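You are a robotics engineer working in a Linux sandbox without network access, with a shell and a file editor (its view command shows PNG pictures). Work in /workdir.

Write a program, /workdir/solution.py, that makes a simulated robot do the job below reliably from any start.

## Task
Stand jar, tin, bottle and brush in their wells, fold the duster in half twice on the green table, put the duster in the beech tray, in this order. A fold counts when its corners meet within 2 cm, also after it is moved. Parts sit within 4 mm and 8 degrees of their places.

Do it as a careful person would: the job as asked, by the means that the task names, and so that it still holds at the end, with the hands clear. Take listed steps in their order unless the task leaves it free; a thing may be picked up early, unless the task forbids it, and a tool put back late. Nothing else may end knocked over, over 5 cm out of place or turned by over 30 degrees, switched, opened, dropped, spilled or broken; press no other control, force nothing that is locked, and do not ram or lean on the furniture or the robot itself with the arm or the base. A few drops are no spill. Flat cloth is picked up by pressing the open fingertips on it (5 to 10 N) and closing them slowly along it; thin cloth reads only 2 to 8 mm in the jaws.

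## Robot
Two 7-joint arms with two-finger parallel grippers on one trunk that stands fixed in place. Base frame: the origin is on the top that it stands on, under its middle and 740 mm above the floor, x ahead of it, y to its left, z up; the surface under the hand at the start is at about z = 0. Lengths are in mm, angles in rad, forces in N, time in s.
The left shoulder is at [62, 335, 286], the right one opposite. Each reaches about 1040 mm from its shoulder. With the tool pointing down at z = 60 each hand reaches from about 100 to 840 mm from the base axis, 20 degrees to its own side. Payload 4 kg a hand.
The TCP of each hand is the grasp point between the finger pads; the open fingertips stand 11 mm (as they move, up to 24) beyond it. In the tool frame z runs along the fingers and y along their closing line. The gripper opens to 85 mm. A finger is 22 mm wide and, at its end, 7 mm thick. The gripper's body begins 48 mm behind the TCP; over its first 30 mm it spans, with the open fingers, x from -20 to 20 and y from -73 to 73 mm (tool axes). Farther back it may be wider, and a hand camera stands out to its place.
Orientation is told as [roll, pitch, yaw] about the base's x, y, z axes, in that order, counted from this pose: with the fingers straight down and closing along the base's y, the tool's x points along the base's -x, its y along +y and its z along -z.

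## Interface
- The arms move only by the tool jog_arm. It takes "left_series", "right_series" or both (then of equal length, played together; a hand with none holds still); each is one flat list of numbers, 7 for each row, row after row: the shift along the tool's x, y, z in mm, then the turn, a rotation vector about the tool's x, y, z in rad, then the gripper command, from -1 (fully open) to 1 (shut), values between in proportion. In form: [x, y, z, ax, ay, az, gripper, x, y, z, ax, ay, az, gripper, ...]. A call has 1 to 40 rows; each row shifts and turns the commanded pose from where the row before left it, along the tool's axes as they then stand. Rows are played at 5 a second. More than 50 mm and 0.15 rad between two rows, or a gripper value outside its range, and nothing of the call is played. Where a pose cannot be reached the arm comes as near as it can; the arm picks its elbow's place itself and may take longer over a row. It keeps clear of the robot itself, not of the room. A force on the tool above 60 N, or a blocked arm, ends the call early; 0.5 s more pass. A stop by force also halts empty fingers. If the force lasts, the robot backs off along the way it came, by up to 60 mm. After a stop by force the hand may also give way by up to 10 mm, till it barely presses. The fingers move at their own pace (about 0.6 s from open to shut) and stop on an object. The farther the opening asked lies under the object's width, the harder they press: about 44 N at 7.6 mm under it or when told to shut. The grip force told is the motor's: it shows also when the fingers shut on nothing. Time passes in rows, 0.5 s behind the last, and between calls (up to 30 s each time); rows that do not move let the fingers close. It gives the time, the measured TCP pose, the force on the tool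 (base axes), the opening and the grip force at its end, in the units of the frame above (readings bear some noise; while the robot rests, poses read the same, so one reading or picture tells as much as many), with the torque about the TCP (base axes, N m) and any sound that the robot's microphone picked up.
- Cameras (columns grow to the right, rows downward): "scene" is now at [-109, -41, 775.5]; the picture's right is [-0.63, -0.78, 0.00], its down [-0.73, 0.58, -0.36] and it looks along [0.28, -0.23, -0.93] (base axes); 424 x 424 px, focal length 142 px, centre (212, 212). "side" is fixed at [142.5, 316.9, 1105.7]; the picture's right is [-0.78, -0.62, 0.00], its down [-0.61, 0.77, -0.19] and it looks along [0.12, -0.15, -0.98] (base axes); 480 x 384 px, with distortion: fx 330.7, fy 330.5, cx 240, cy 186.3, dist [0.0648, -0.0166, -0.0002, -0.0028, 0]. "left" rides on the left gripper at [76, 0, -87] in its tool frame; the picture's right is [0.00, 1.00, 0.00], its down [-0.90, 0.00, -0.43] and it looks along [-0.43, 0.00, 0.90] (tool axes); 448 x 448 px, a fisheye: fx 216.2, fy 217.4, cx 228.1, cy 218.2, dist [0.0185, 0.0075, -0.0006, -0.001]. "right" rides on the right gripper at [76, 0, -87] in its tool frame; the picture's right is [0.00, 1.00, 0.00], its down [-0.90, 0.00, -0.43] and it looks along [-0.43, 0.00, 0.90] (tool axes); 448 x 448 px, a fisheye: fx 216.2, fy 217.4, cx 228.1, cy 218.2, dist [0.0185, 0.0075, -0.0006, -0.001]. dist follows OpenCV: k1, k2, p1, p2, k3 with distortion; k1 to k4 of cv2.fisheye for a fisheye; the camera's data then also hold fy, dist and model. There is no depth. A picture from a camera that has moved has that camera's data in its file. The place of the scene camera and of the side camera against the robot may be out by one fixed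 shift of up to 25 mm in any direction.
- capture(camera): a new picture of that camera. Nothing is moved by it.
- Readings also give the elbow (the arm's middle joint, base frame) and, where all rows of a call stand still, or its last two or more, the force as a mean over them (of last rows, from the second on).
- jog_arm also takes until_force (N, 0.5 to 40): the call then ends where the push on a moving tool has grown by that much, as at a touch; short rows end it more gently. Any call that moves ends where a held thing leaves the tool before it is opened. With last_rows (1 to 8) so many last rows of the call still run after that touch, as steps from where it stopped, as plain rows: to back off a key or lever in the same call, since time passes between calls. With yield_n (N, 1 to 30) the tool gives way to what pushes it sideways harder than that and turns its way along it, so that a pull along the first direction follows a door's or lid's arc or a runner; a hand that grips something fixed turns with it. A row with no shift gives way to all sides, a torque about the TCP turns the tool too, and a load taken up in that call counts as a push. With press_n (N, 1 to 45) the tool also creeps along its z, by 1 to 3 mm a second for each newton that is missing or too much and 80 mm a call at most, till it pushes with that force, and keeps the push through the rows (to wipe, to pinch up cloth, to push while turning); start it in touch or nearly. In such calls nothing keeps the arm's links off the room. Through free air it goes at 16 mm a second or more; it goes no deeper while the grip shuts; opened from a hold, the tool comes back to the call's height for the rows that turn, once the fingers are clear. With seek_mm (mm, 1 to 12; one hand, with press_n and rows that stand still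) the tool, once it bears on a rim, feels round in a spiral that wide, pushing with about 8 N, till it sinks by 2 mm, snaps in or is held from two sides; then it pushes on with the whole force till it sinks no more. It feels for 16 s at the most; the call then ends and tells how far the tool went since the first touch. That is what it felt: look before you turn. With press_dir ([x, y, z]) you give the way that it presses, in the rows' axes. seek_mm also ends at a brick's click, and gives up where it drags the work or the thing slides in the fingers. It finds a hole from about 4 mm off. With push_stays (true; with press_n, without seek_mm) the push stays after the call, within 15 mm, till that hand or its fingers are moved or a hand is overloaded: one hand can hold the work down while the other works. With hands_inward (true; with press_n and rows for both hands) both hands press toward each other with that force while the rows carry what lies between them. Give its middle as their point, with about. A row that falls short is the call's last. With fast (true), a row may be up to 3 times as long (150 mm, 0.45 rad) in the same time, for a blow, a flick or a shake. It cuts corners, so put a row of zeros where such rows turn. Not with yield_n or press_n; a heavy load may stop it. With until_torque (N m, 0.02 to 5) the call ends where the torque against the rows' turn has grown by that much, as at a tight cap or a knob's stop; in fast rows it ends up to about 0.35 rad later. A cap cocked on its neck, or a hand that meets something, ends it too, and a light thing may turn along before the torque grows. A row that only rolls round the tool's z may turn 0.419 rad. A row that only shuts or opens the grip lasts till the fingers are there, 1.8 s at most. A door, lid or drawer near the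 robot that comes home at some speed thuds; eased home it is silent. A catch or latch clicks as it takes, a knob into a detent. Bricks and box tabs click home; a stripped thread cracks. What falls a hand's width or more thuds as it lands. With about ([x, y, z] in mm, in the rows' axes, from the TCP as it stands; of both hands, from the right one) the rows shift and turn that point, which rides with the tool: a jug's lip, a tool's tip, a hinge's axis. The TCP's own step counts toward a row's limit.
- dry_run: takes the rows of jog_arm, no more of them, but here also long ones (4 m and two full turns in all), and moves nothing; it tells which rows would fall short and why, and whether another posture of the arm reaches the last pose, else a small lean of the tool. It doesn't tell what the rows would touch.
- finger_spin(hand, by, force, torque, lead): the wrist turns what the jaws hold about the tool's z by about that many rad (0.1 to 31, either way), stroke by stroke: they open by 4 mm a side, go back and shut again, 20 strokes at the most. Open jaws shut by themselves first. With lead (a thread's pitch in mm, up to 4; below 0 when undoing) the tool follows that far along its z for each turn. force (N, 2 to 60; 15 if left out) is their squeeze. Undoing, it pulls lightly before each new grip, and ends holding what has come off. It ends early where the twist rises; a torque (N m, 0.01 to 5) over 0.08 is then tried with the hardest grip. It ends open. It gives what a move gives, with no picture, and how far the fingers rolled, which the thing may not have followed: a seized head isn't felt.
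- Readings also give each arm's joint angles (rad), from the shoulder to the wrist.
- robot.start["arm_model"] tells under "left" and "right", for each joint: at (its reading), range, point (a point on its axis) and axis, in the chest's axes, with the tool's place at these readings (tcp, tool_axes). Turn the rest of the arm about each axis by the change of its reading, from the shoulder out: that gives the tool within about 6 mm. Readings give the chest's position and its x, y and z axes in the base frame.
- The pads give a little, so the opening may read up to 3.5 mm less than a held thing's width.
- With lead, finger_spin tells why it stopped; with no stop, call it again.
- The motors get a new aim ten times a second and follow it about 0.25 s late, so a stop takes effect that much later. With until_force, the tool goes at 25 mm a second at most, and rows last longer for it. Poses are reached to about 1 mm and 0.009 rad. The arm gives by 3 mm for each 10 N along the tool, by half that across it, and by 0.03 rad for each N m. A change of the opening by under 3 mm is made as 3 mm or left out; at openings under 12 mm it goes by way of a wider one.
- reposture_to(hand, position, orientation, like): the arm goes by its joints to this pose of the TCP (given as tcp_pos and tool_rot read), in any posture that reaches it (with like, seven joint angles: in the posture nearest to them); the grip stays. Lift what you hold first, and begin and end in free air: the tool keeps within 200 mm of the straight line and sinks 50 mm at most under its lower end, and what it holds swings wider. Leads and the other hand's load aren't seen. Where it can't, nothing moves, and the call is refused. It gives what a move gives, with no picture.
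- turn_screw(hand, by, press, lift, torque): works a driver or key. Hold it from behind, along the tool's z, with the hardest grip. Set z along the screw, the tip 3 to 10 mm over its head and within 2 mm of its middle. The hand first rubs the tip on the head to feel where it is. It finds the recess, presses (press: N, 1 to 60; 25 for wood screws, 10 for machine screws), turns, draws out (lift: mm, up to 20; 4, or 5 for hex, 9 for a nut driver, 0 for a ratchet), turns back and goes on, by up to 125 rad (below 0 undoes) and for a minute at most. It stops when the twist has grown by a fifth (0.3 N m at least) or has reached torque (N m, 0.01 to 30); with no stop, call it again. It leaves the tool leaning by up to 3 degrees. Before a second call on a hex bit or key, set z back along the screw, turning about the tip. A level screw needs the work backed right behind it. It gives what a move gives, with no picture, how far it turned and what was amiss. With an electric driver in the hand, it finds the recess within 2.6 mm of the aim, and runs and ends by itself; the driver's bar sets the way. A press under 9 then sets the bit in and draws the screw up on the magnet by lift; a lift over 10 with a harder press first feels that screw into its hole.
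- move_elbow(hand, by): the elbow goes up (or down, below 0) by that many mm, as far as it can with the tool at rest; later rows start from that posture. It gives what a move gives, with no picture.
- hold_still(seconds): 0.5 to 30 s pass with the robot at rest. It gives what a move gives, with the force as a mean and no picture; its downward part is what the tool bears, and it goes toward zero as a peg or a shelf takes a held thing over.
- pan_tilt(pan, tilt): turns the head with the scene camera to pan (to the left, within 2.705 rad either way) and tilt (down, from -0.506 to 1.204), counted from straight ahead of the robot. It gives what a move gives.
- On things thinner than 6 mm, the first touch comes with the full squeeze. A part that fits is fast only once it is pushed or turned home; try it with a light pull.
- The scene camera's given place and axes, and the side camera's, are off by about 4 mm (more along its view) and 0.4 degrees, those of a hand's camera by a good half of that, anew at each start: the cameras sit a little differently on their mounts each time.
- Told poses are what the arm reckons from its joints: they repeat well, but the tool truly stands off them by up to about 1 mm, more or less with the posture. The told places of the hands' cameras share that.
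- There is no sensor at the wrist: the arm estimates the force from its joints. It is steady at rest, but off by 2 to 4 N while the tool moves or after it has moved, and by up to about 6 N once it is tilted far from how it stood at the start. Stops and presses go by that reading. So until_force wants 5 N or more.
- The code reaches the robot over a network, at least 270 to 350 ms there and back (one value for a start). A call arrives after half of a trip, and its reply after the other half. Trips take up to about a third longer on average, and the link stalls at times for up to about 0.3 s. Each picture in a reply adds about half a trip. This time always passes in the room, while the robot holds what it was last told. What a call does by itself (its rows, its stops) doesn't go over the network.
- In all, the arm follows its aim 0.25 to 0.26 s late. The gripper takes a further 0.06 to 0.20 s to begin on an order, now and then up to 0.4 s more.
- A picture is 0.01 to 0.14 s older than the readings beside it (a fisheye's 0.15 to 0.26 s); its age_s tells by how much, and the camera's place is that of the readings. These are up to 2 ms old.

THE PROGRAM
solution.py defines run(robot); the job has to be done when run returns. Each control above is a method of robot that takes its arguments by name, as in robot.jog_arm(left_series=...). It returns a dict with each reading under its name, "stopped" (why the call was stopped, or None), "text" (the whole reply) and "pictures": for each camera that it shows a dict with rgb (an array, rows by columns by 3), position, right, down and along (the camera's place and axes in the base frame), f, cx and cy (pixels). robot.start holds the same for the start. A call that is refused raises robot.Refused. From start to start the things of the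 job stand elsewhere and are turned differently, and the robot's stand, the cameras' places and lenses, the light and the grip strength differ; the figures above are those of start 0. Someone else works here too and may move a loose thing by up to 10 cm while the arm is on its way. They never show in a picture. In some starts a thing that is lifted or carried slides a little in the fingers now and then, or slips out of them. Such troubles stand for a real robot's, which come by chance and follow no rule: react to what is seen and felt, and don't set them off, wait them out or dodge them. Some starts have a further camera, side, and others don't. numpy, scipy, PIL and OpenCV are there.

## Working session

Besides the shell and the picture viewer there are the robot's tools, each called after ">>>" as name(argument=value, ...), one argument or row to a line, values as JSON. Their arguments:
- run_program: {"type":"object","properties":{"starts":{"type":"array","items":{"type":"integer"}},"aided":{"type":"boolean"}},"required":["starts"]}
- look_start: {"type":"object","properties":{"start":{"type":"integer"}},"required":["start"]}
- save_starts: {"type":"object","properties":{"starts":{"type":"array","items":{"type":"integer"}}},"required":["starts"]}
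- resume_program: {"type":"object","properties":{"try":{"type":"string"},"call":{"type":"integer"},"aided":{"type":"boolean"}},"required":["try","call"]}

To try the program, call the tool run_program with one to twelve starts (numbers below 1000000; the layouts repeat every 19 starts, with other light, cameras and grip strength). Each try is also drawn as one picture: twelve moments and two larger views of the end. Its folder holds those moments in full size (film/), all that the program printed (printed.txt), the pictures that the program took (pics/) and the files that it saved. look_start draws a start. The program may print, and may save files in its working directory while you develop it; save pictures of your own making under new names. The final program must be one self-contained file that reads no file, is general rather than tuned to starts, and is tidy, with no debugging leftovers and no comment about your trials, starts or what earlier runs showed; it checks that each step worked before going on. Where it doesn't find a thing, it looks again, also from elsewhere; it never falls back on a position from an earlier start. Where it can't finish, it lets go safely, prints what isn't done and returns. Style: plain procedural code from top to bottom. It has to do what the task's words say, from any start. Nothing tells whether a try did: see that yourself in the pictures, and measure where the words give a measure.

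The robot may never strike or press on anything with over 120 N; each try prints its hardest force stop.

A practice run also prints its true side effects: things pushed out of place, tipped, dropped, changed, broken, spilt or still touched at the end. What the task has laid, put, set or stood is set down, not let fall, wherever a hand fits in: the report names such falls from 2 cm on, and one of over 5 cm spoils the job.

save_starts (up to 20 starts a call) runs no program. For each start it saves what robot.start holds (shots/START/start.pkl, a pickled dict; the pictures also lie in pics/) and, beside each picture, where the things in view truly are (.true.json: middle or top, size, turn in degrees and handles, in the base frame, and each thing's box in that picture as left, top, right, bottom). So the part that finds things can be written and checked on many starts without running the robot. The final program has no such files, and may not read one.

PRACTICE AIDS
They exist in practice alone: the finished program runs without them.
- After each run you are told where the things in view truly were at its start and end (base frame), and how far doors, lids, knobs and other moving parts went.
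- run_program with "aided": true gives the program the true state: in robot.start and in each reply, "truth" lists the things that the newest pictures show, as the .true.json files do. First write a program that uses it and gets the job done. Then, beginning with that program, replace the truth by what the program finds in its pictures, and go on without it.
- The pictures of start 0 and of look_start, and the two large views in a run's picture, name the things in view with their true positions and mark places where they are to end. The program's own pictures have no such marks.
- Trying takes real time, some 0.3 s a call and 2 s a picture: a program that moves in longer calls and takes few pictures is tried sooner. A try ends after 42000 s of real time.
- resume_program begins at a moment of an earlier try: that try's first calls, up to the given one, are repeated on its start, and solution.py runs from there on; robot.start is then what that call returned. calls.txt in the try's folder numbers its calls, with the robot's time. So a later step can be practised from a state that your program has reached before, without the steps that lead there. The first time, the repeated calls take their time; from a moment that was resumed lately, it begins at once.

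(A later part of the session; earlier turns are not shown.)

```bash
cd /workdir; for n in 9 10 11 12 13 14 15 16 17 18; do echo "--- x$n"; cat dev/x$n.py; done | cut -c1-260
```

```text
--- x9
exec(open('/workdir/dev/corners.py').read().split("if __name__")[0])
def finger(point,way):
    opts=[]
    for hand in HANDS:
        for spin in (np.pi/2,-np.pi/2):
            p=pinching(hand,point,np.array(angle_of(way)+spin))
            opts.append((float(hand_cost(hand,p))+0.03*wrap(angle_of(way)+spin-angle_of(point-SHOULDER[hand]))**2,hand,p[1]))
    cost,hand,axes=min(opts,key=lambda o:o[0])
    return hand,(lambda s,h: tip_pose(point+way*s+UP*(h+11*abs(axes[2,0])),axes,0.))
def ideal(i):
    C=at_height(true_corners()); d=unit(C[2]-C[0]); mid=(C[0]+C[2])/2
    out=across(d)*np.sign(across(d)@(C[i]-mid)); return mid+out*219,out
def tell(tag,i):
    K,out=ideal(i); closeup(at_height(K-out*15,5),tag,dist=170); C=true_corners(); print('!',tag,inward(C).round(),C[:,2],arm.get('F'))
def press(i,stations,hold):
    K,out=ideal(i); hand,at=finger(K,out)
    go(hand,at(stations[0][0],60),opening=0.,lowest=80.)
    jog({hand:[at(*s) for s in stations]},pressing=True,step=6.)
    note(arm['robot'].hold_still(seconds=hold)); arm['F']=arm['readings'][hand+'_contact_force']
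    move(hand,at(stations[-1][0],60))
def run(robot):
    t=robot.start['time_s']
    spy=resume(robot,*(('035_start1',55) if t>830 else ('035_start11',42))); spy.quiet=True
    s=look_at_duster(); scene['solids'].pop('duster')
    tell('before',1)
    if t>830:
        press(1,[(-45,8),(-40,4),(-14,4),(-14,0)],0.5); tell('light',1)
        press(1,[(-45,8),(-40,4),(-14,4),(-14,-4)],10.); tell('hard',1)
    else:
        press(1,[(-5,22),(-22,4),(-26,0)],0.5); tell('light',1)
        press(1,[(-5,22),(-20,4),(-22,-4)],10.); tell('hard',1)
    note(robot.hold_still(seconds=30)); tell('30s',1)
    scene['solids']['duster']=s['box'],60.
    sight=look_at_duster(); C=at_height(true_corners()); d=unit(C[2]-C[0]); mid=(C[0]+C[2])/2
    sq=np.array([mid+x*188 for x in (d,across(d),-d,-across(d))])
    p=plan_first_fold(sq,5.); lift_and_lay(p); look_at_duster(340.); C=true_corners()
    print('! half',[round(float(norm(C[i]-C[j]))) for i in range(4) for j in range(i)],C.tolist(),p['way'])
    closeup(at_height(C[1],5),f'half',dist=200)
--- x10
def try_pinch(edge,inward,kind,inset,width,depth,anchor=0.):
    point=edge+inward*inset; opts=[]
    for hand in HANDS:
        for spin in ((0,np.pi) if kind=='along' else (np.pi/2,-np.pi/2)):
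            f=angle_of(inward)+spin; p=pinching(hand,point,np.array(f))
            opts.append((float(hand_cost(hand,p))+0.03*wrap(f-angle_of(point-SHOULDER[hand]))**2,hand,p[1]))
    cost,hand,axes=min(opts,key=lambda o:o[0])
    at=lambda h,o: tip_pose(point-inward*anchor*o/2+UP*(h+11*abs(axes[2,0])),axes,o)
    go(hand,at(70,width),opening=width,lowest=90.)
    move(hand,at(14,width)); jog({hand:[at(-depth,width)]*2},pressing=True,step=8.)
    F=arm['readings'][hand+'_contact_force'][2]
    shares=(1.0,0.7,0.4,0.,0.,0.)
    jog({hand:[at(-depth+0.6*(1-s),width*s) for s in shares]},{hand:[width*s for s in shares]},pressing=True)
    F2=arm['readings'][hand+'_contact_force'][2]; o1=opening_of(hand)
    jog({hand:[at(-depth+h,0.) for h in (4,8,25,45)]}); o2=opening_of(hand)
    let_go([hand]); return hand[0],round(F),round(F2),o1,o2
def half_frame(sight):
    mid,ang,L,W=sight['box']
    if L<W: ang,L,W=ang+np.pi/2,W,L
    along=heading(ang); inward=across(along)
    if sight['crosses'] and (sight['crosses'][0][1]-mid)@inward>0: inward=-inward
    return mid,along,inward,L,W
V=[('along',18,38,2.5),('along',8,38,2.5),('along',18,38,5.),('along',18,24,4.),('scoop',30,44,2.,1.),('scoop',12,50,2.)]
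def run(robot):
    spy=resume(robot,'041_start11',7); spy.quiet=True
    R=np.random.default_rng(1); order=[v for _ in range(4) for v in R.permutation(len(V))]; res={}
    for n in range(0,len(order),2):
        try:
            for k,s in zip(order[n:n+2],(-1,1)):
                sight=look_at_duster(340.); mid,along,inward,L,W=half_frame(sight)
                p=mid+along*s*R.uniform(25,90); edge=p-inward*extent(sight,p,-inward)
                r=try_pinch(edge,inward,*V[k]); res.setdefault(k,[]).append(r); print(V[k],r)
            sight=look_at_duster(340.); mid,along,inward,L,W=half_frame(sight)
            pts=[]
            for s in (-1,1):
                p=mid+along*s*(L/2-22); p=p+inward*(extent(sight,p,inward,16.)-8); pts.append(p)
            style=dict(FIRST_FOLD,span=float(np.clip(norm(pts[1]-pts[0]),262,272)),depth=2.5)
            plan=plan_pair(pts,(along,-along),-inward,style,lambda e,w:line_cost(e-w*DUSTER/4,w,SECOND_FOLD)); lift_and_lay(plan)
            sight=look_at_duster(340.); C=true_corners(); print('! relay',arm['lifted'],sorted(round(float(norm(C[i]-C[j]))) for i in range(4) for j in range(i))[:2])
        except Trouble as t: print('TROUBLE',t); release_duster()
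    for k in sorted(res): print('!',V[k],*res[k])
--- x11
def film(tag,edge,inward,kind,inset,width,depth,anchor=0.,hand='left'):
    point=edge+inward*inset
    f=min([angle_of(inward)+s for s in ((0,np.pi) if kind=='along' else (np.pi/2,-np.pi/2))],key=lambda f:abs(wrap(f-1.0)))
    axes=pinching(hand,point,np.array(f))[1]
    at=lambda h,o: tip_pose(point-inward*anchor*o/2+UP*(h+11*abs(axes[2,0])),axes,o)
    eye=edge+inward*10+UP*10
    travel(hand,at(70,width),opening=width,lowest=90.)
    observe2(eye)
    move(hand,at(14,width)); jog({hand:[at(-depth,width)]*2},pressing=True,step=8.)
    def S(t): shot(f'{tag} {t} o{opening_of(hand)} F{arm["readings"][hand+"_contact_force"][2]:.0f}','right',eye,42)
    S('down')
    for shares in ((.9,.8,.7,.6),(.5,.4,.3,.3),(0.,0.,0.)):
        jog({hand:[at(-depth+0.6*(1-s),width*s) for s in shares]},{hand:[width*s for s in shares]},pressing=True); S(str(shares[-1]))
    jog({hand:[at(-depth+h,0.) for h in (4,8,22)]}); S('up')
    let_go([hand])
def observe2(eye):
    frm=np.array([0,-1.,0]); axes=tool_axes(angle_of(frm),frm*1.3); pose=(eye-axes[:,2]*175-axes@CAMERA_AT,axes)
    if pose_of('right')[0][2]>200: travel('right',shifted(pose,UP*70+frm*40),opening=85.)
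    move('right',pose); scene['park']['right']=pose_of('right')
def run(robot):
    spy=resume(robot,'041_start11',7); spy.quiet=True
    sight=look_at_duster(340.); mid,along,inward,L,W=half_frame(sight); scene['solids'].pop('duster'); along=along*-np.sign(along[1])
    p=mid+along*40; edge=p-inward*extent(sight,p,-inward)
    end=mid+along*extent(sight,mid,along)
    park('right')
    film('along',end,-along,'along',8,38,2.5)
    film('scoop',edge,inward,'scoop',40,54,2.,1.)
    p=mid-along*50; edge=p-inward*extent(sight,p,-inward)
    film('scoop sym',edge,inward,'scoop',20,70,2.,0.)
--- x12
X,Y=np.eye(3)[:2]; Z0=np.zeros(3)
def run(robot):
    spy=resume(robot,'035_start11',35); spy.quiet=True
    sight=look_at_duster(); sq=flat_square(sight); sq=true_square() if sq is None else sq
    lines=[(c[:2].mean(0),c[2:].mean(0)) for c in (sq,np.roll(sq,1,0))]
    a,b=max(lines,key=lambda l:abs((l[0]-l[1])[1])); a,b=(a,b) if a[1]>b[1] else (b,a); u=unit(a-b); m=(a+b)/2
    F={'left':angle_of(u),'right':angle_of(-u)}
    do_pinch({h:(m+u*139*SIDE[h],tool_axes(F[h]),38.,Z0) for h in HANDS},1.)
    jog({h:[shifted(pose_of(h),UP*150)] for h in HANDS},step=30)
    end=np.array([480.,-150,0]); offs={h:Y*139*SIDE[h] for h in HANDS}; F={'left':np.pi/2,'right':-np.pi/2}; L={h:Z0 for h in HANDS}
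    for kw in (dict(),dict(trail=.6),dict(trail=.6,low=25.),dict(low=30.),dict(run=200.),dict(trail=.6)):
        P=lay2(end,X,offs,F,L,**kw)
        if not kw: rel('air',X)
        jog({h:P[h][1:] for h in HANDS},step=22); rel(f'laid {kw}',X)
    for h in HANDS: arm[h,'opening']=14.
    jog({h:[pose_of(h)]*3 for h in HANDS}); rel('opened',X)
    jog({h:[shifted(pose_of(h),(X*np.sin(.6)*-1+UP*np.cos(.6))*d) for d in (10,30,100)] for h in HANDS}); rel('released',X)
    expect_duster(end-X*75); s=look_at_duster(340.); closeup(s['box'][0],'half',dist=300,half=190)
--- x13
X,Y=np.eye(3)[:2]; Z0=np.zeros(3)
def spread4():
    g=gaps(); return f'max {max(g)} {g}'
def run(robot):
    spy=resume(robot,'045_start11',12); spy.quiet=True
    sight=look_at_duster(340.); mid,along,inward,L,W=half_frame(sight); along=along*np.sign(along[1])
    edge=mid-inward*extent(sight,mid,-inward); fold=mid+inward*extent(sight,mid,inward)
    print('!',mid.round(),edge.round(),fold.round(),L,W)
    a=edge+inward*40; b=fold-inward*10
    F={'left':angle_of(-along),'right':angle_of(inward)}; Ln={'left':Z0,'right':inward*.4}
    do_pinch({'left':(a,tool_axes(F['left']),54.,inward),'right':(b,tool_axes(F['right'],Ln['right']),38.,Z0)},2.)
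    rel('pinched',Y)
    jog({h:[shifted(pose_of(h),UP*150)] for h in HANDS},step=20)
    rel('lifted',Y)
    shot('air','scene',(a+b)/2+UP*90,150)
    span=norm(a-b); end=np.array([400.,20,0]); F={'left':-np.pi/2,'right':0.}; Ln={'left':Z0,'right':X*.4}
    for extra,kw in ((0,dict()),(10,dict()),(20,dict()),(20,dict(trail=.4)),(10,dict(run=200.)),(10,dict())):
        offs={'left':-X*(span+extra)/2,'right':X*(span+extra)/2}
        P=lay2(end,Y,offs,F,Ln,**kw)
        if not kw: rel('air',Y)
        jog({h:P[h][1:] for h in HANDS},step=22); rel(f'laid {extra} {kw}',Y); print('!  ',spread4())
    for h in HANDS: arm[h,'opening']=20.
    jog({h:[pose_of(h)]*3 for h in HANDS})
    jog({h:[shifted(pose_of(h),UP*d) for d in (10,30,100)] for h in HANDS}); rel('released',Y); print('!  ',spread4())
    expect_duster(end-Y*75); s=look_at_duster(340.); closeup(s['box'][0],'quarter',dist=250,half=120)
--- x14
X,Y=np.eye(3)[:2]; Z0=np.zeros(3)
def plain(i,w,hi,ho,ho2):
    f=lambda ss:[(i,w*s,hi,ho if w*s>i else ho2) for s in ss]
    return [f((1,1,.9,.8,.7,.6)),f((.5,.4,.3)),f((.2,.1,0,0,0)),[(i,0,hi+h,ho2+h) for h in (4,8,30)]]
def retract(i,w,hi,d):
    f=lambda ss:[(i,w*s,hi,hi-1.2) for s in ss]
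    return [[(i-d,w,hi+1,hi+6)]*2+[(i-d+d*s,w,hi+1,hi+6) for s in (.33,.66,1)]+f((1,1)),f((.85,.7,.55,.4)),f((.25,.1,0,0,0)),[(i,0,hi+h,hi-1.2+h) for h in (4,8,30)]]
def run(robot):
    spy=resume(robot,'045_start11',12); spy.quiet=True
    sight=look_at_duster(340.); mid,along,inward,L,W=half_frame(sight); scene['solids'].pop('duster'); along=along*-np.sign(along[1])
    park('right')
    for s,tag,st in ((0,'retract',retract(44,36,-1.,16)),(-85,'soft',plain(40,52,-.5,-2.5,-1.7)),(85,'hard',plain(40,52,-3.5,-5.5,-4.7))):
        p=mid+along*s; edge=p-inward*extent(sight,p,-inward)
        at=scoop2('left',tag,edge,inward,0,0,st,n=4)
        jog({'left':[at(st[-1][-1][0],0,8,7)]}); let_go(['left'])
    rel('end',X)
--- x15
X,Y=np.eye(3)[:2]; Z0=np.zeros(3)
H,LEAN,ZP,INSET=54,.45,10,24
def run(robot):
    spy=resume(robot,'045_start11',12); spy.quiet=True
    sight=look_at_duster(340.); mid,along,inward,L,W=half_frame(sight); along=along*np.sign(along[1])
    edge=mid-inward*extent(sight,mid,-inward); fold=mid+inward*extent(sight,mid,inward)
    b=fold-inward*12; f=angle_of(inward)
    R=lambda h,lean=LEAN: tip_pose(b+UP*h,tool_axes(f,inward*lean))
    g=f+np.pi
    Lp=lambda p,o,lean=.15: tip_pose(p,tool_axes(g,-inward*lean),o)
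    scene['solids'].pop('duster'); go('left',Lp(edge-inward*70+UP*90,64),opening=64.); raise_elbow('left',40); scene['park']['left']=pose_of('left')
    do_pinch({'right':(b,tool_axes(f),38.,Z0)},1.)
    jog({'right':[R(H-8)]},step=15); raise_elbow('right',40)
    move('left',Lp(edge-inward*10+UP*90,64))
    for h in (H-8,H):
        jog({'right':[R(h)]*2},step=15); shot(f'h{h}','left',mid-inward*40+UP*20,100,4); rel(f'h{h}',Y,False)
    p=edge+inward*INSET
    move('left',Lp(p+UP*70,64),Lp(p+UP*ZP,64),step=15); shot('astride','left',p+UP*25,70,4)
    os=(52,40,28,16,6,0,0,0)
    jog({'left':[Lp(p+UP*ZP,o) for o in os[:4]]},{'left':os[:4]}); shot(f'shut {opening_of("left")}','left',p+UP*25,70,4)
    jog({'left':[Lp(p+UP*ZP,o) for o in os[4:]]},{'left':os[4:]}); shot(f'shut {opening_of("left")}','left',p+UP*25,70,4)
    span=norm(at_height(p-b)); print('! span',round(span),opening_of('left'))
    jog({'left':[Lp(p+UP*z,0) for z in (H-10,185)],'right':[R(H),R(195)]},step=15)
    rel('lifted',Y); shot('air','left',p+UP*140,100,4)
    c=(p+b)/2
    jog({h:[tip_pose(c+heading(a+(h=='left')*np.pi)*span/2+UP*185,tool_axes(a+(h=='left')*np.pi,heading(a+(h=='left')*np.pi)*.33)) for a in np.linspace(0,-np.pi/2,7)] for h in HANDS},step=15)
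    end=np.array([470.,-150,0]); F={'left':np.pi/2,'right':-np.pi/2}; Ln={'left':Y*.3,'right':-Y*.3}
    offs={'left':Y*span/2,'right':-Y*span/2}
    for kw in (dict(),dict(trail=-.6)):
        P=lay2(end,X,offs,F,Ln,hang=140.,run=230.,low=14.,**kw)
        jog({h:P[h][1:] for h in HANDS},step=22); rel(f'laid {kw}',X); print('!  ',spread4(),arm['readings']['stopped'])
    for h in HANDS: arm[h,'opening']=20.
    jog({h:[pose_of(h)]*3 for h in HANDS})
    jog({h:[shifted(pose_of(h),-pose_of(h)[1][:,2]*d) for d in (10,30,100)] for h in HANDS}); rel('released',X); print('!  ',spread4())
    choose_parks(); expect_duster(end-X*75); s=look_at_duster(340.); closeup(s['box'][0],'quarter',dist=250,half=120); save_crops(4)
--- x16
import json
def long_rows(hand,poses,opening):
    rows=[]; now=pose_of(hand)
    for p in poses:
        rows+=[*((p[0]-now[0])@now[1]),*turn_between(now[1],p[1]),np.clip(1-opening/42.5,-1,1)]; now=p
    return [float(v) for v in rows]
def run(robot):
    spy=resume(robot,'045_start11',12); spy.quiet=True; note(robot.start); scene['solids']={'duster':((np.array([140.,775,0]),0,200,200),60)}
    for h in HANDS: travel(h,(np.array([430.,SIDE[h]*230,260]),tool_axes(SIDE[h]*.6)),lowest=250.); raise_elbow(h,30)
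    rng=np.random.default_rng(1); out=[]
    while len(out)<260:
        c=np.array([rng.uniform(250,620),rng.uniform(-280,280),rng.uniform(20,200)]); u=heading(np.pi/2+rng.uniform(-1.7,1.7))
        kind=rng.choice(4,p=[.55,.15,.15,.15]); spin={h:0. if kind==0 else (np.pi/2*rng.choice([-1,1]) if kind==1 and rng.random()<.5 else np.pi*(kind-2==(h=='left'))*(kind>1)) for h in HANDS}
        tr=across(u)*rng.choice([0,rng.uniform(-.5,.5)]); dz=rng.choice([0,rng.uniform(-70,70)]); op={h:rng.choice([0.,0,40,64]) for h in HANDS}
        ax={h:tool_axes(angle_of(u*SIDE[h])+spin[h],u*SIDE[h]*rng.choice([0,rng.uniform(0,.6)])+tr) for h in HANDS}
        P=lambda h,s: tip_pose(c+u*SIDE[h]*s/2+UP*dz*SIDE[h]/2,ax[h],op[h])
        spans=np.arange(400,0,-8.); g=np.array([arm_gap('left',P('left',s),P('right',s)) for s in spans])
        if g[0]<110: continue
        k=int(np.argmax(g<110)); spans=spans[k:k+26]
        if max(max(strain(h,P(h,s)),tight(room_gap(h,P(h,s)),15,60)) for h in HANDS for s in spans[[0,-1]])>.6: continue
        paths={}
        for h in HANDS:
            a,b=polar_ends(h,P(h,spans[0]+60)); paths[h]=list(zip(*from_polar(h,np.linspace(a,b,9)[1:])))+[P(h,s) for s in spans]
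        if min(arm_gap('left',a,b) for a,b in zip(paths['left'][:9],paths['right'][:9]))<90: continue
        try: r=robot.dry_run(**{h+'_series':long_rows(h,paths[h],op[h]) for h in HANDS})
        except robot.Refused as e: print('refused',e); continue
        if len(out)<2: print('!',r['text'][:600],[k for k in r])
        out.append(dict(paths=paths,op=op,text=r['text'],spans=spans))
    pickle.dump(out,open('dry.pkl','wb'))
--- x17
X,Y=np.eye(3)[:2]; Z0=np.zeros(3)
def run(robot):
    spy=resume(robot,'045_start11',12); spy.quiet=True
    sight=look_at_duster(340.); mid,along,inward,L,W=half_frame(sight); along=along*np.sign(along[1])
    edge=mid-inward*extent(sight,mid,-inward); fold=mid+inward*extent(sight,mid,inward)
    b=fold-inward*30; f=angle_of(inward); g=f+np.pi; LEAN=.28
    R=lambda h,o,d=0: tip_pose(b+UP*h+inward*d,tool_axes(f),o)
    def Lp(p,o):
        axes=tool_axes(g,-inward*LEAN); return tip_pose(p-axes[:,0]*11,axes,o)
    scene['solids'].pop('duster'); go('left',Lp(edge-inward*70+UP*90,38),opening=38.); raise_elbow('left',40); scene['park']['left']=pose_of('left')
    travel('right',R(90,38),opening=38.); raise_elbow('right',40)
    jog({'right':[R(15,38)]}); jog({'right':[R(.5,38)]*2},pressing=True,step=8.)
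    move('left',Lp(edge-inward*10+UP*50,64),opening=64.)
    d=0
    for k in range(4):
        v=capture('left'); e,st=profile(v,edge,inward); print('! drag',d,'edge',e,'stripe',st,'exposed',round(st-e-22,1),'F',wrench('right')[:3]); rel('',Y,False)
        if k in (0,1) or st-e-22>7: shot(f'd{d}','left',edge+inward*20,60,4)
        if st-e-22>7: break
        more=min(9-(st-e-22),16); jog({'right':[R(.5,38,d+more*s) for s in (.25,.5,.75,1,1)]},pressing=True); d+=more
    p=edge+inward*(e+1)
    move('left',Lp(p+UP*12,38),opening=38.); jog({'left':[Lp(p-UP*.5,38)]*2},pressing=True,step=8.); shot(f'down F{wrench("left")[2]}','left',p+UP*10,50,4)
    os=(32,26,20,13,6,0,0,0)
    jog({'left':[Lp(p-UP*(.5-.6*(1-o/38)),o) for o in os],'right':[R(.5,o,d) for o in os]},{h:os for h in HANDS},pressing=True)
    jog({'left':[Lp(p+UP*z,0) for z in (4,8,25)],'right':[R(z,0,d) for z in (4,8,25)]}); shot(f'up {opening_of("left")} {opening_of("right")}','left',p+UP*20,60,4)
    jog({'left':[Lp(p+UP*195,0)],'right':[R(195,0,d)]},step=15)
    rel('lifted',Y); shot('air','left',p+UP*140,100,4)
    T={h:tips_of(pose_of(h)) for h in HANDS}
    swing_lay(at_height(T['left']+T['right'])/2,norm(T['left']-T['right']),0,[dict(),dict(trail=-.6)],apart=.2)
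--- x18
X,Y=np.eye(3)[:2]; Z0=np.zeros(3)
INSET,BIAS=44,0
def run(robot):
    spy=resume(robot,'045_start11',12); spy.quiet=True
    sight=look_at_duster(340.); mid,along,inward,L,W=half_frame(sight); along=along*np.sign(along[1])
    edge=mid-inward*extent(sight,mid,-inward); fold=mid+inward*extent(sight,mid,inward); scene['solids'].pop('duster')
    park('right'); g=-np.pi/2
    scoop2('left','scoop',edge+along*BIAS,inward,0,0,plain(INSET,INSET+12,-2.5,-4.5,-3.7),facing=g,n=4)
    p=edge+inward*INSET+along*BIAS; Lp=lambda z,d=0: tip_pose(p+UP*z+inward*d,tool_axes(g,-inward*.55))
    move('left',Lp(14),step=10); raise_elbow('left',40); scene['park']['left']=pose_of('left'); rel('scooped',Y)
    b=fold-inward*14; f=angle_of(inward); R=lambda z,o,d=0: tip_pose(b+UP*z+inward*d,tool_axes(f,inward*.1),o)
    travel('right',R(90,38,70),opening=38.); raise_elbow('right',40); print('! gap',arm_gap('left',pose_of('left'),R(0,38)))
    jog({'right':[R(25,38)]}); jog({'right':[R(-1,38)]*2},pressing=True,step=8.)
    os=(32,26,20,13,6,0,0,0)
    jog({'right':[R(-1+.6*(1-o/38),o) for o in os]},{'right':os},pressing=True)
    jog({'right':[R(z,0) for z in (4,8,14)]})
    jog({'left':[Lp(185)],'right':[R(195,0)]},step=15)
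    rel('lifted',Y); shot('air','left',p+UP*140,100,4)
    span=norm(p-b); c=(p+b)/2
    def P(h,m,a,trail=0,sp=span):
        u=heading(a+(h=='left')*np.pi); return tip_pose(m+u*sp/2,tool_axes(a-np.pi/2 if h=='left' else a,u*(.5 if h=='left' else .2)-X*trail))
    # the left hand would turn too far; lay without a swing, along -y
    for kw in (dict(),dict(trail=-.5)):
        offs={'left':-X*span/2,'right':X*span/2}; end=np.array([400.,40,0])
        Q=lay2(end,Y,offs,{'left':g,'right':0.},{'left':-X*.5,'right':X*.25},hang=145.,run=200.,low=14.,**kw)
        ok=jog({h:Q[h][1:] for h in HANDS},step=22); rel(f'laid {kw}',Y); print('!  ',spread4(),ok)
    for h in HANDS: arm[h,'opening']=20.
    jog({h:[pose_of(h)]*3 for h in HANDS})
    jog({h:[shifted(pose_of(h),-pose_of(h)[1][:,2]*d) for d in (10,30,100)] for h in HANDS}); rel('released',Y); print('!  ',spread4())
    choose_parks(); expect_duster(end-Y*75); s=look_at_duster(340.); closeup(s['box'][0],'quarter',dist=250,half=120); save_crops(4)
```

```bash
cd /workdir; for r in $(ls runs | sed -n '/^03[6-9]\|^04\|^05/p'); do echo "--- $r"; grep '^!' runs/$r/log.txt | cut -c1-200 | head -24; done
```

```text
--- 036_start1
! [[535.0, -132.0, 5.0], [514.0, 168.0, 18.0], [218.0, 171.0, 5.0], [226.0, -119.0, 1.0]]
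--- 037_start11
! [[461.0, -23.0, 8.0], [403.0, -304.0, 1.0], [113.0, -278.0, 9.0], [152.0, 24.0, 1.0]]
--- 038_start11
! first in [ 2. 26. 10.  3.] z [8. 1. 9. 1.]
!  smooth right 0.01 [4.1, 5.7, 5.4]
!  1 0 [ 2. 21.  2.  2.] [8. 1. 8. 1.]
!  smooth right 0.03 [6.5, 8.9, 5.9]
!  1 1 [ 2. 22.  2.  2.] [8. 1. 8. 1.]
!  smooth right 0.0 [5.5, 5.0, 3.7]
!  1 2 [ 2. 22.  7.  1.] [8. 1. 8. 1.]
! half [294, 315, 31, 11, 291, 311] [[360.0, 63.0, 1.0], [275.0, -218.0, 14.0], [246.0, -230.0, 16.0], [350.0, 63.0, 5.0]] [ 0.93969262 -0.34202014  0.        ]
--- 039_start1
! first in [ 0. 17.  0. 20.] z [ 5. 18.  5.  1.]
!  smooth left 0.0 [5.1, 7.5, 7.0]
!  1 0 [ 2. 14.  1. 10.] [ 8. 20.  1.  1.]
!  smooth left 0.0 [6.4, 7.2, 7.4]
!  1 1 [ 2. 36.  7.  4.] [ 6. 16.  1.  1.]
!  smooth left 0.06 [7.0, 6.2, 6.7]
!  1 2 [ 1. 25. 48. 31.] [11. 15.  1.  1.]
!  smooth right 0.1 [3.9, 5.1, 3.8]
!  3 0 [ 1. 25. 48. 31.] [11. 15.  1.  1.]
!  smooth left 0.02 [4.8, 4.3, 4.5]
!  3 1 [ 1. 25. 48. 31.] [11. 15.  1.  1.]
!  smooth left 0.0 [4.3, 2.7, 4.2]
!  3 2 [ 1. 25. 48. 31.] [11. 15.  1.  1.]
! half [34, 317, 302, 312, 302, 43] [[554.0, -43.0, 7.0], [536.0, -71.0, 1.0], [238.0, -23.0, 4.0], [248.0, 19.0, 3.0]] [0.17364818 0.98480775 0.        ]
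--- 040_start1
! before [ 0. 17.  0. 20.] [ 5. 18.  5.  1.] None
! light [ 1. 11.  1. 21.] [ 5. 16.  5.  1.] [0.3, 0.9, 4.4]
! hard [ 0. 10.  1. 21.] [ 5. 16.  5.  1.] [-0.6, 0.6, 11.9]
! 30s [ 0. 10.  1. 21.] [ 5. 16.  5.  1.] [-0.6, 0.6, 11.9]
--- 041_start11
! before [ 2. 26. 10.  3.] [8. 1. 9. 1.] None
! light [ 2. 25. 10.  3.] [8. 1. 9. 1.] [0.8, 0.1, 3.5]
! hard [ 2. 26. 10.  3.] [8. 1. 9. 1.] [-1.0, -2.4, 12.1]
! 30s [ 2. 26. 10.  3.] [8. 1. 9. 1.] [-1.0, -2.4, 12.1]
! half [22, 314, 296, 315, 296, 18] [[337.0, -300.0, 1.0], [348.0, -281.0, 3.0], [331.0, 14.0, 9.0], [347.0, 15.0, 1.0]] [1. 0. 0.]
--- 042_start11
! relay [2.3, 2.3] [15, 48]
! relay [2.3, 2.3] [13, 49]
! relay [2.3, 2.3] [14, 52]
! relay [2.3, 2.3] [17, 58]
! relay [2.3, 2.7] [19, 49]
! relay [2.3, 2.3] [21, 47]
! relay [2.7, 2.3] [23, 44]
! relay [2.3, 2.3] [34, 36]
! relay [2.3, 1.9] [37, 41]
! relay [2.3, 2.3] [34, 69]
! relay [2.3, 2.3] [38, 80]
! relay [2.3, 2.3] [52, 65]
! ('along', 18, 38, 2.5) ('r', 10, 8, 2.3, 2.3) ('r', 15, 10, 3.0, 3.0) ('r', 12, 6, 2.3, 2.3) ('r', 11, 9, 1.9, 1.9)
! ('along', 8, 38, 2.5) ('r', 12, 9, 6.1, 4.9) ('r', 12, 9, 2.3, 2.3) ('r', 10, 7, 1.9, 1.9) ('r', 10, 7, 2.3, 2.3)
! ('along', 18, 38, 5.0) ('r', 20, 17, 6.8, 1.9) ('r', 19, 16, 5.7, 2.7) ('r', 18, 16, 5.3, 1.5) ('r', 15, 13, 6.1, 1.9)
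! ('along', 18, 24, 4.0) ('r', 18, 14, 0.0, 0.0) ('r', 18, 15, 1.9, 1.5) ('r', 14, 10, 1.1, 1.1) ('r', 14, 13, 1.9, 1.9)
! ('scoop', 30, 44, 2.0, 1.0) ('l', 8, 8, 1.9, 1.9) ('l', 10, 9, 2.3, 2.3) ('l', 9, 9, 1.9, 1.9) ('l', 8, 6, 1.9, 1.9)
! ('scoop', 12, 50, 2.0) ('l', 9, 7, 3.4, 3.0) ('l', 10, 10, 1.9, 1.9) ('l', 8, 8, 2.3, 2.3) ('l', 5, 5, 2.3, 1.9)
--- 043_start11
! lifted [2.7]
! 70 [[369.0, -285.0, 1.0], [377.0, -264.0, 3.0], [359.0, 4.0, 10.0], [370.0, 1.0, 1.0]] 2.7
! 140 [[392.0, -242.0, 1.0], [391.0, -221.0, 3.0], [370.0, -36.0, 3.0], [375.0, -46.0, 1.0]] 2.7
! 250 [[370.0, -156.0, 51.0], [371.0, -159.0, 76.0], [363.0, -80.0, 60.0], [360.0, -104.0, 60.0]] 2.7
! start [[369.0, -4.0, 50.0], [371.0, -6.0, 75.0], [360.0, 74.0, 57.0], [358.0, 51.0, 57.0]] 2.7
! laid [[362.0, -110.0, 1.0], [364.0, -153.0, 4.0], [360.0, -40.0, 6.0], [370.0, -67.0, 1.0]] [43, 70, 113, 44, 86, 29]
--- 044_start11
--- 045_start11
! pinch ['left', 'right'] [2.3, 2.3] [2.3, 2.3]
! air (18,-154,z33) (-6,-152,z37) (-10,156,z29) (-2,150,z32) [2.3, 2.3]
! laid {} (2,-159,z1) (-3,-155,z1) (-4,158,z9) (5,156,z1) [2.3, 2.3]
! laid {'trail': 0.6} (3,-158,z1) (-7,-152,z1) (-5,155,z7) (9,156,z1) [2.3, 2.3]
! laid {'trail': 0.6, 'low': 25.0} (3,-158,z1) (-8,-152,z1) (-4,156,z8) (8,154,z1) [2.3, 2.3]
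! laid {'low': 30.0} (0,-159,z1) (-8,-155,z1) (-1,159,z8) (9,155,z1) [2.3, 2.3]
! laid {'run': 200.0} (2,-160,z1) (-6,-154,z1) (-4,158,z8) (8,156,z1) [2.3, 2.3]
! laid {'trail': 0.6} (4,-159,z1) (-6,-153,z1) (-4,158,z7) (6,155,z1) [2.3, 2.3]
! opened (4,-158,z1) (-2,-154,z1) (-4,158,z10) (3,154,z1) [14.4, 14.4]
! released (4,-158,z1) (-2,-154,z1) (-4,158,z10) (3,154,z1) [14.4, 14.4]
--- 046_start11
! [ 370. -144.    0.] [ 288. -144.    0.] [ 451. -144.    0.] 330.0 162.0
! pinch ['right', 'left'] [0.0, 2.3] [0.0, 2.3]
! pinched (-158,-4,z1) (-143,0,z1) (149,6,z6) (152,-2,z1) [2.3, 0.0]
! lifted (-154,1,z1) (-10,-31,z20) (10,28,z38) (156,3,z1) [2.3, 0.0]
! air (-151,1,z1) (-8,-24,z25) (1,21,z42) (159,3,z1) [2.3, 0.0]
! laid 0 {} (-145,4,z1) (-11,-23,z31) (-8,14,z46) (165,6,z1) [2.3, 0.0]
!   max 310 [140, 145, 40, 310, 181, 179]
! air (-143,2,z1) (-11,-22,z35) (-14,15,z51) (167,4,z1) [2.3, 0.0]
! laid 10 {} (-177,-33,z1) (-24,-12,z8) (74,50,z6) (128,-6,z1) [2.3, 0.0]
!   max 306 [155, 264, 116, 306, 152, 78]
! air (-178,-33,z1) (-25,-12,z7) (74,50,z5) (128,-6,z1) [2.3, 0.0]
! laid 20 {} (-176,-36,z1) (-8,-10,z4) (52,50,z29) (132,-4,z1) [2.3, 0.0]
!   max 309 [169, 245, 89, 309, 140, 100]
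! laid 20 {'trail': 0.4} (-147,-32,z1) (-6,1,z18) (-7,31,z25) (161,-1,z1) [2.3, 0.0]
!   max 310 [146, 155, 31, 310, 168, 173]
! laid 10 {'run': 200.0} (-142,-34,z1) (-8,3,z25) (-16,33,z38) (166,-3,z1) [2.3, 0.0]
!   max 310 [140, 147, 34, 310, 177, 190]
! air (-138,-33,z1) (-11,3,z29) (-22,33,z44) (171,-3,z1) [2.3, 0.0]
! laid 10 {} (-130,-32,z1) (-17,4,z30) (-34,32,z51) (180,-3,z1) [2.3, 0.0]
!   max 311 [122, 126, 39, 311, 199, 223]
! released (-131,-40,z1) (-28,8,z17) (-21,44,z1) (179,-11,z1) [20.5, 20.1]
!   max 311 [115, 138, 40, 311, 208, 207]
--- 047_start11
! 0,2.0 ['o54.7 F7 T-0.07', 'o26.2 F8 T-0.16', 'o4.2 F7 T-0.06', 'o2.3 F0 T0.04']
! 2.5,0.0 ['o54.7 F7 T0.35', 'o27.0 F6 T0.28', 'o2.3 F3 T0.01', 'o2.3 F-1 T-0.04']
--- 048_start11
! 40,2.5 ['o54.7 F8 T0.22', 'o2.3 F4 T-0.05', 'o2.3 F-1 T0.22']
! 30,4 ['o44.8 F10 T0.21', 'o3.0 F3 T-0.00', 'o3.0 F-1 T0.06']
! 50,2.5 ['o64.2 F7 T0.14', 'o4.6 F3 T-0.13', 'o4.2 F-0 T-0.00']
! end 30,2.5 ['o44.1 F4 T0.09', 'o2.3 F4 T-0.09', 'o2.3 F-0 T0.14']
! end 20,2.5 ['o35.0 F7 T0.21', 'o1.5 F2 T-0.18', 'o0.8 F-1 T-0.34']
! end (4,-152,z1) (16,-141,z3) (-16,148,z4) (-4,145,z1) [30.0, 84.7]
--- 049_start11
! retract ['o36.9 F6 T0.13', 'o13.7 F8 T0.17', 'o7.2 F6 T0.06', 'o6.8 F0 T-0.07']
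! soft ['o31.2 F4 T-0.16', 'o14.1 F6 T0.06', 'o2.7 F5 T-0.24', 'o2.7 F-0 T-0.14']
! hard ['o31.2 F8 T0.08', 'o14.4 F7 T-0.43', 'o6.5 F7 T0.01', 'o6.5 F-2 T-0.13']
! end (-0,-143,z1) (4,-130,z3) (-7,132,z7) (4,141,z1) [30.4, 84.7]
--- 050_start11
! pinch ['right'] [3.0] [3.0]
! 0.0
! h60 (-122,-2,z1) (-112,-1,z2) (116,5,z9) (118,-1,z1) [69.9, 3.0]
! h90 (-90,-2,z1) (-80,-2,z2) (84,5,z9) (86,-1,z1) [69.9, 3.0]
! h115 (-61,-3,z1) (-48,-4,z3) (56,7,z7) (54,0,z1) [69.9, 3.0]
! gap 28.38377298024811
! span 125.69886494277644 6.1
! lifted (-9,-6,z83) (-9,-2,z106) (21,8,z101) (-2,-2,z91) [6.1, 3.0]
! laid 0 {} (-9,-6,z85) (-8,-2,z108) (20,9,z103) (-2,-2,z93) [6.1, 3.0]
!   max 37 [23, 37, 30, 11, 16, 27]
! laid 8 {} (-8,-4,z90) (-8,-2,z112) (18,10,z106) (-2,-2,z96) [6.1, 3.0]
!   max 34 [22, 34, 28, 9, 17, 25]
! laid 8 {'trail': -0.5} (-8,-6,z92) (-7,-4,z114) (14,12,z107) (0,-2,z99) [6.1, 3.0]
!   max 32 [22, 32, 27, 11, 17, 21]
! released (-32,16,z14) (-50,-12,z11) (52,-4,z1) (31,-0,z8) [20.1, 20.1]
!   max 103 [34, 87, 103, 66, 82, 22]
--- 051_start11
! pinch ['right'] [1.9] [1.9]
--- 052_start11
! left hand would fall short: row 28 (row 28: the arm would meet the other arm; short by 4.0 mm and 0.0 rad; another posture of the arm reaches the last pose) ['stopped', 'text', 'left hand would fall
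! left hand would fall short: row 28 (row 28: the arm would meet the other arm; short by 4.0 mm and 0.0 rad; another posture of the arm reaches the last pose) ['stopped', 'text', 'left hand would fall
--- 053_start11
! pinch ['right'] [2.3] [2.3]
! h24 (-154,-4,z1) (-145,-1,z2) (150,5,z9) (149,-1,z1) [63.5, 2.3]
! h32 (-150,-4,z1) (-142,-2,z2) (146,6,z9) (146,-0,z1) [63.5, 2.3]
! h40 (-148,-4,z1) (-139,-2,z2) (144,6,z9) (143,-0,z1) [63.5, 2.3]
! span 123.85713958740234 3.4
! lifted (-26,-28,z1) (-4,6,z26) (24,14,z23) (6,8,z20) [3.4, 2.3]
! laid 0 {} (-36,-16,z1) (6,6,z1) (22,12,z1) (8,-3,z4) [3.0, 1.9]
!   max 64 [47, 64, 17, 46, 10, 21] None
! laid 6 {} (-37,-22,z1) (4,6,z1) (27,18,z1) (7,-2,z3) [3.0, 1.9]
!   max 75 [50, 75, 26, 48, 9, 28] None
! laid 6 {'trail': -0.4} (-44,-20,z1) (3,7,z1) (31,14,z1) (11,-0,z4) [3.0, 1.9]
!   max 82 [54, 82, 29, 59, 11, 25] None
! released (-43,-20,z1) (0,6,z1) (32,14,z1) (11,-0,z4) [20.1, 20.1]
!   max 83 [51, 83, 33, 58, 13, 26]
--- 054_start11
! pinch ['right'] [2.3] [2.3]
! h46 (-145,-3,z1) (-133,-2,z3) (139,6,z8) (140,-0,z1) [63.5, 2.3]
! h54 (-142,-4,z1) (-130,-2,z3) (135,6,z8) (136,0,z1) [63.5, 2.3]
! span 126 6.1
! lifted (-9,-19,z1) (-7,-6,z40) (15,19,z43) (0,6,z33) [3.4, 2.3]
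! laid {} (-34,1,z1) (2,4,z1) (30,8,z2) (0,-12,z1) [4.2, 1.9]
!   max 64 [36, 64, 28, 36, 16, 36] None
! laid {'trail': -0.6} (-34,5,z1) (8,6,z13) (24,12,z1) (1,-24,z1) [4.2, 1.9]
!   max 58 [44, 58, 21, 45, 33, 43] None
! released (-32,-0,z1) (1,13,z1) (25,11,z1) (6,-23,z1) [20.1, 20.1]
!   max 58 [35, 58, 24, 44, 36, 39]
--- 055_start11
! drag 0 edge 0.0 stripe 27.0 exposed 5.0 F [-0.7 -1.6  5.9]
!  (-158,-4,z1) (-154,2,z1) (158,4,z10) (154,-3,z1) [64.2, 38.4]
! drag 4.0 edge 3.5 stripe 30.4 exposed 4.9 F [-2.6  0.   3.9]
!  (-157,-3,z1) (-152,2,z1) (156,5,z10) (153,-3,z1) [64.2, 38.4]
! drag 8.100000000000001 edge 8.0 stripe 34.6 exposed 4.6 F [-2. -1.  4.]
!  (-156,-2,z1) (-152,2,z1) (156,4,z10) (152,-4,z1) [64.2, 38.4]
! drag 12.5 edge 12.5 stripe 39.8 exposed 5.3 F [-2.1  0.5  4.4]
!  (-156,-3,z1) (-151,3,z1) (155,4,z10) (153,-3,z1) [64.2, 38.4]
! lifted (-32,-20,z8) (3,41,z59) (8,56,z55) (22,-76,z1) [1.9, 2.7]
! laid None (-35,-29,z4) (-1,48,z1) (14,54,z1) (23,-74,z1) [1.9, 2.7]
!   max 128 [84, 96, 16, 73, 124, 128] None
! laid -0.6 (-36,-28,z2) (4,44,z1) (15,54,z2) (18,-70,z1) [1.9, 2.7]
!   max 124 [82, 96, 14, 69, 116, 124] None
! released (-35,-30,z3) (2,46,z1) (14,54,z1) (18,-70,z1) [20.1, 19.8]
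!   max 124 [85, 96, 14, 67, 118, 124]
--- 056_start11
! scoop ['o3.0 F-2 T0.08']
! scooped (-129,4,z1) (-126,8,z1) (128,-2,z5) (127,-10,z1) [3.0, 84.7]
! gap 33.142664597809656
! lifted (-35,14,z100) (-33,20,z105) (35,4,z62) (32,-36,z30) [3.0, 2.7]
! laid {} (12,18,z1) (9,14,z1) (10,3,z1) (-31,-34,z4) [3.0, 2.7]
!   max 68 [5, 15, 11, 68, 63, 55] True
! laid {'trail': -0.5} (18,22,z1) (15,20,z1) (9,2,z1) (-42,-42,z3) [3.0, 2.7]
!   max 88 [4, 22, 19, 88, 84, 67] False
! released (17,23,z1) (12,20,z1) (10,1,z1) (-40,-43,z4) [20.5, 20.1]
!   max 87 [6, 23, 19, 87, 82, 67]
--- 057_start11
! gap 8.714286804199219
! z70 (-129,-6,z1) (-119,2,z1) (122,8,z9) (126,-4,z1) [1.5, 2.3]
! z105 (-97,-7,z1) (-87,0,z1) (89,9,z8) (94,-3,z1) [1.5, 2.3]
! laid (-41,-1,z1) (-24,7,z2) (32,3,z1) (33,-8,z1) [1.5, 1.9]
!   max 74 [19, 73, 56, 74, 59, 11] True
! released (-42,-1,z1) (-25,7,z2) (32,2,z1) (34,-8,z1) [19.8, 20.1]
!   max 76 [19, 74, 57, 76, 61, 10]
--- 058_start11
! 0,120 (-93,-11,z1) (-66,8,z1) (77,14,z5) (82,-10,z1) [1.5, 1.9]
! 0,135 (-82,-14,z1) (-54,12,z1) (66,18,z4) (70,-16,z1) [1.5, 1.9]
! 0,148 (-73,-24,z1) (-36,25,z1) (39,33,z1) (71,-35,z1) [1.5, 1.9]
! 30,148 (-66,-26,z1) (-19,28,z1) (26,34,z1) (59,-35,z1) [1.5, 1.9]
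! 60,140 (-60,-26,z1) (-14,28,z1) (18,34,z1) (56,-36,z1) [1.5, 1.9]
! 120,118 (-54,-18,z1) (-3,32,z1) (15,32,z1) (41,-46,z1) [1.5, 1.9]
! laid (-41,-25,z1) (7,37,z5) (7,46,z1) (28,-59,z1) [1.5, 1.9]
!   max 107 [79, 86, 10, 77, 98, 107] True
! released (-42,-24,z1) (7,38,z4) (7,47,z1) (29,-60,z1) [19.8, 20.1]
!   max 109 [79, 86, 9, 80, 100, 109]
```

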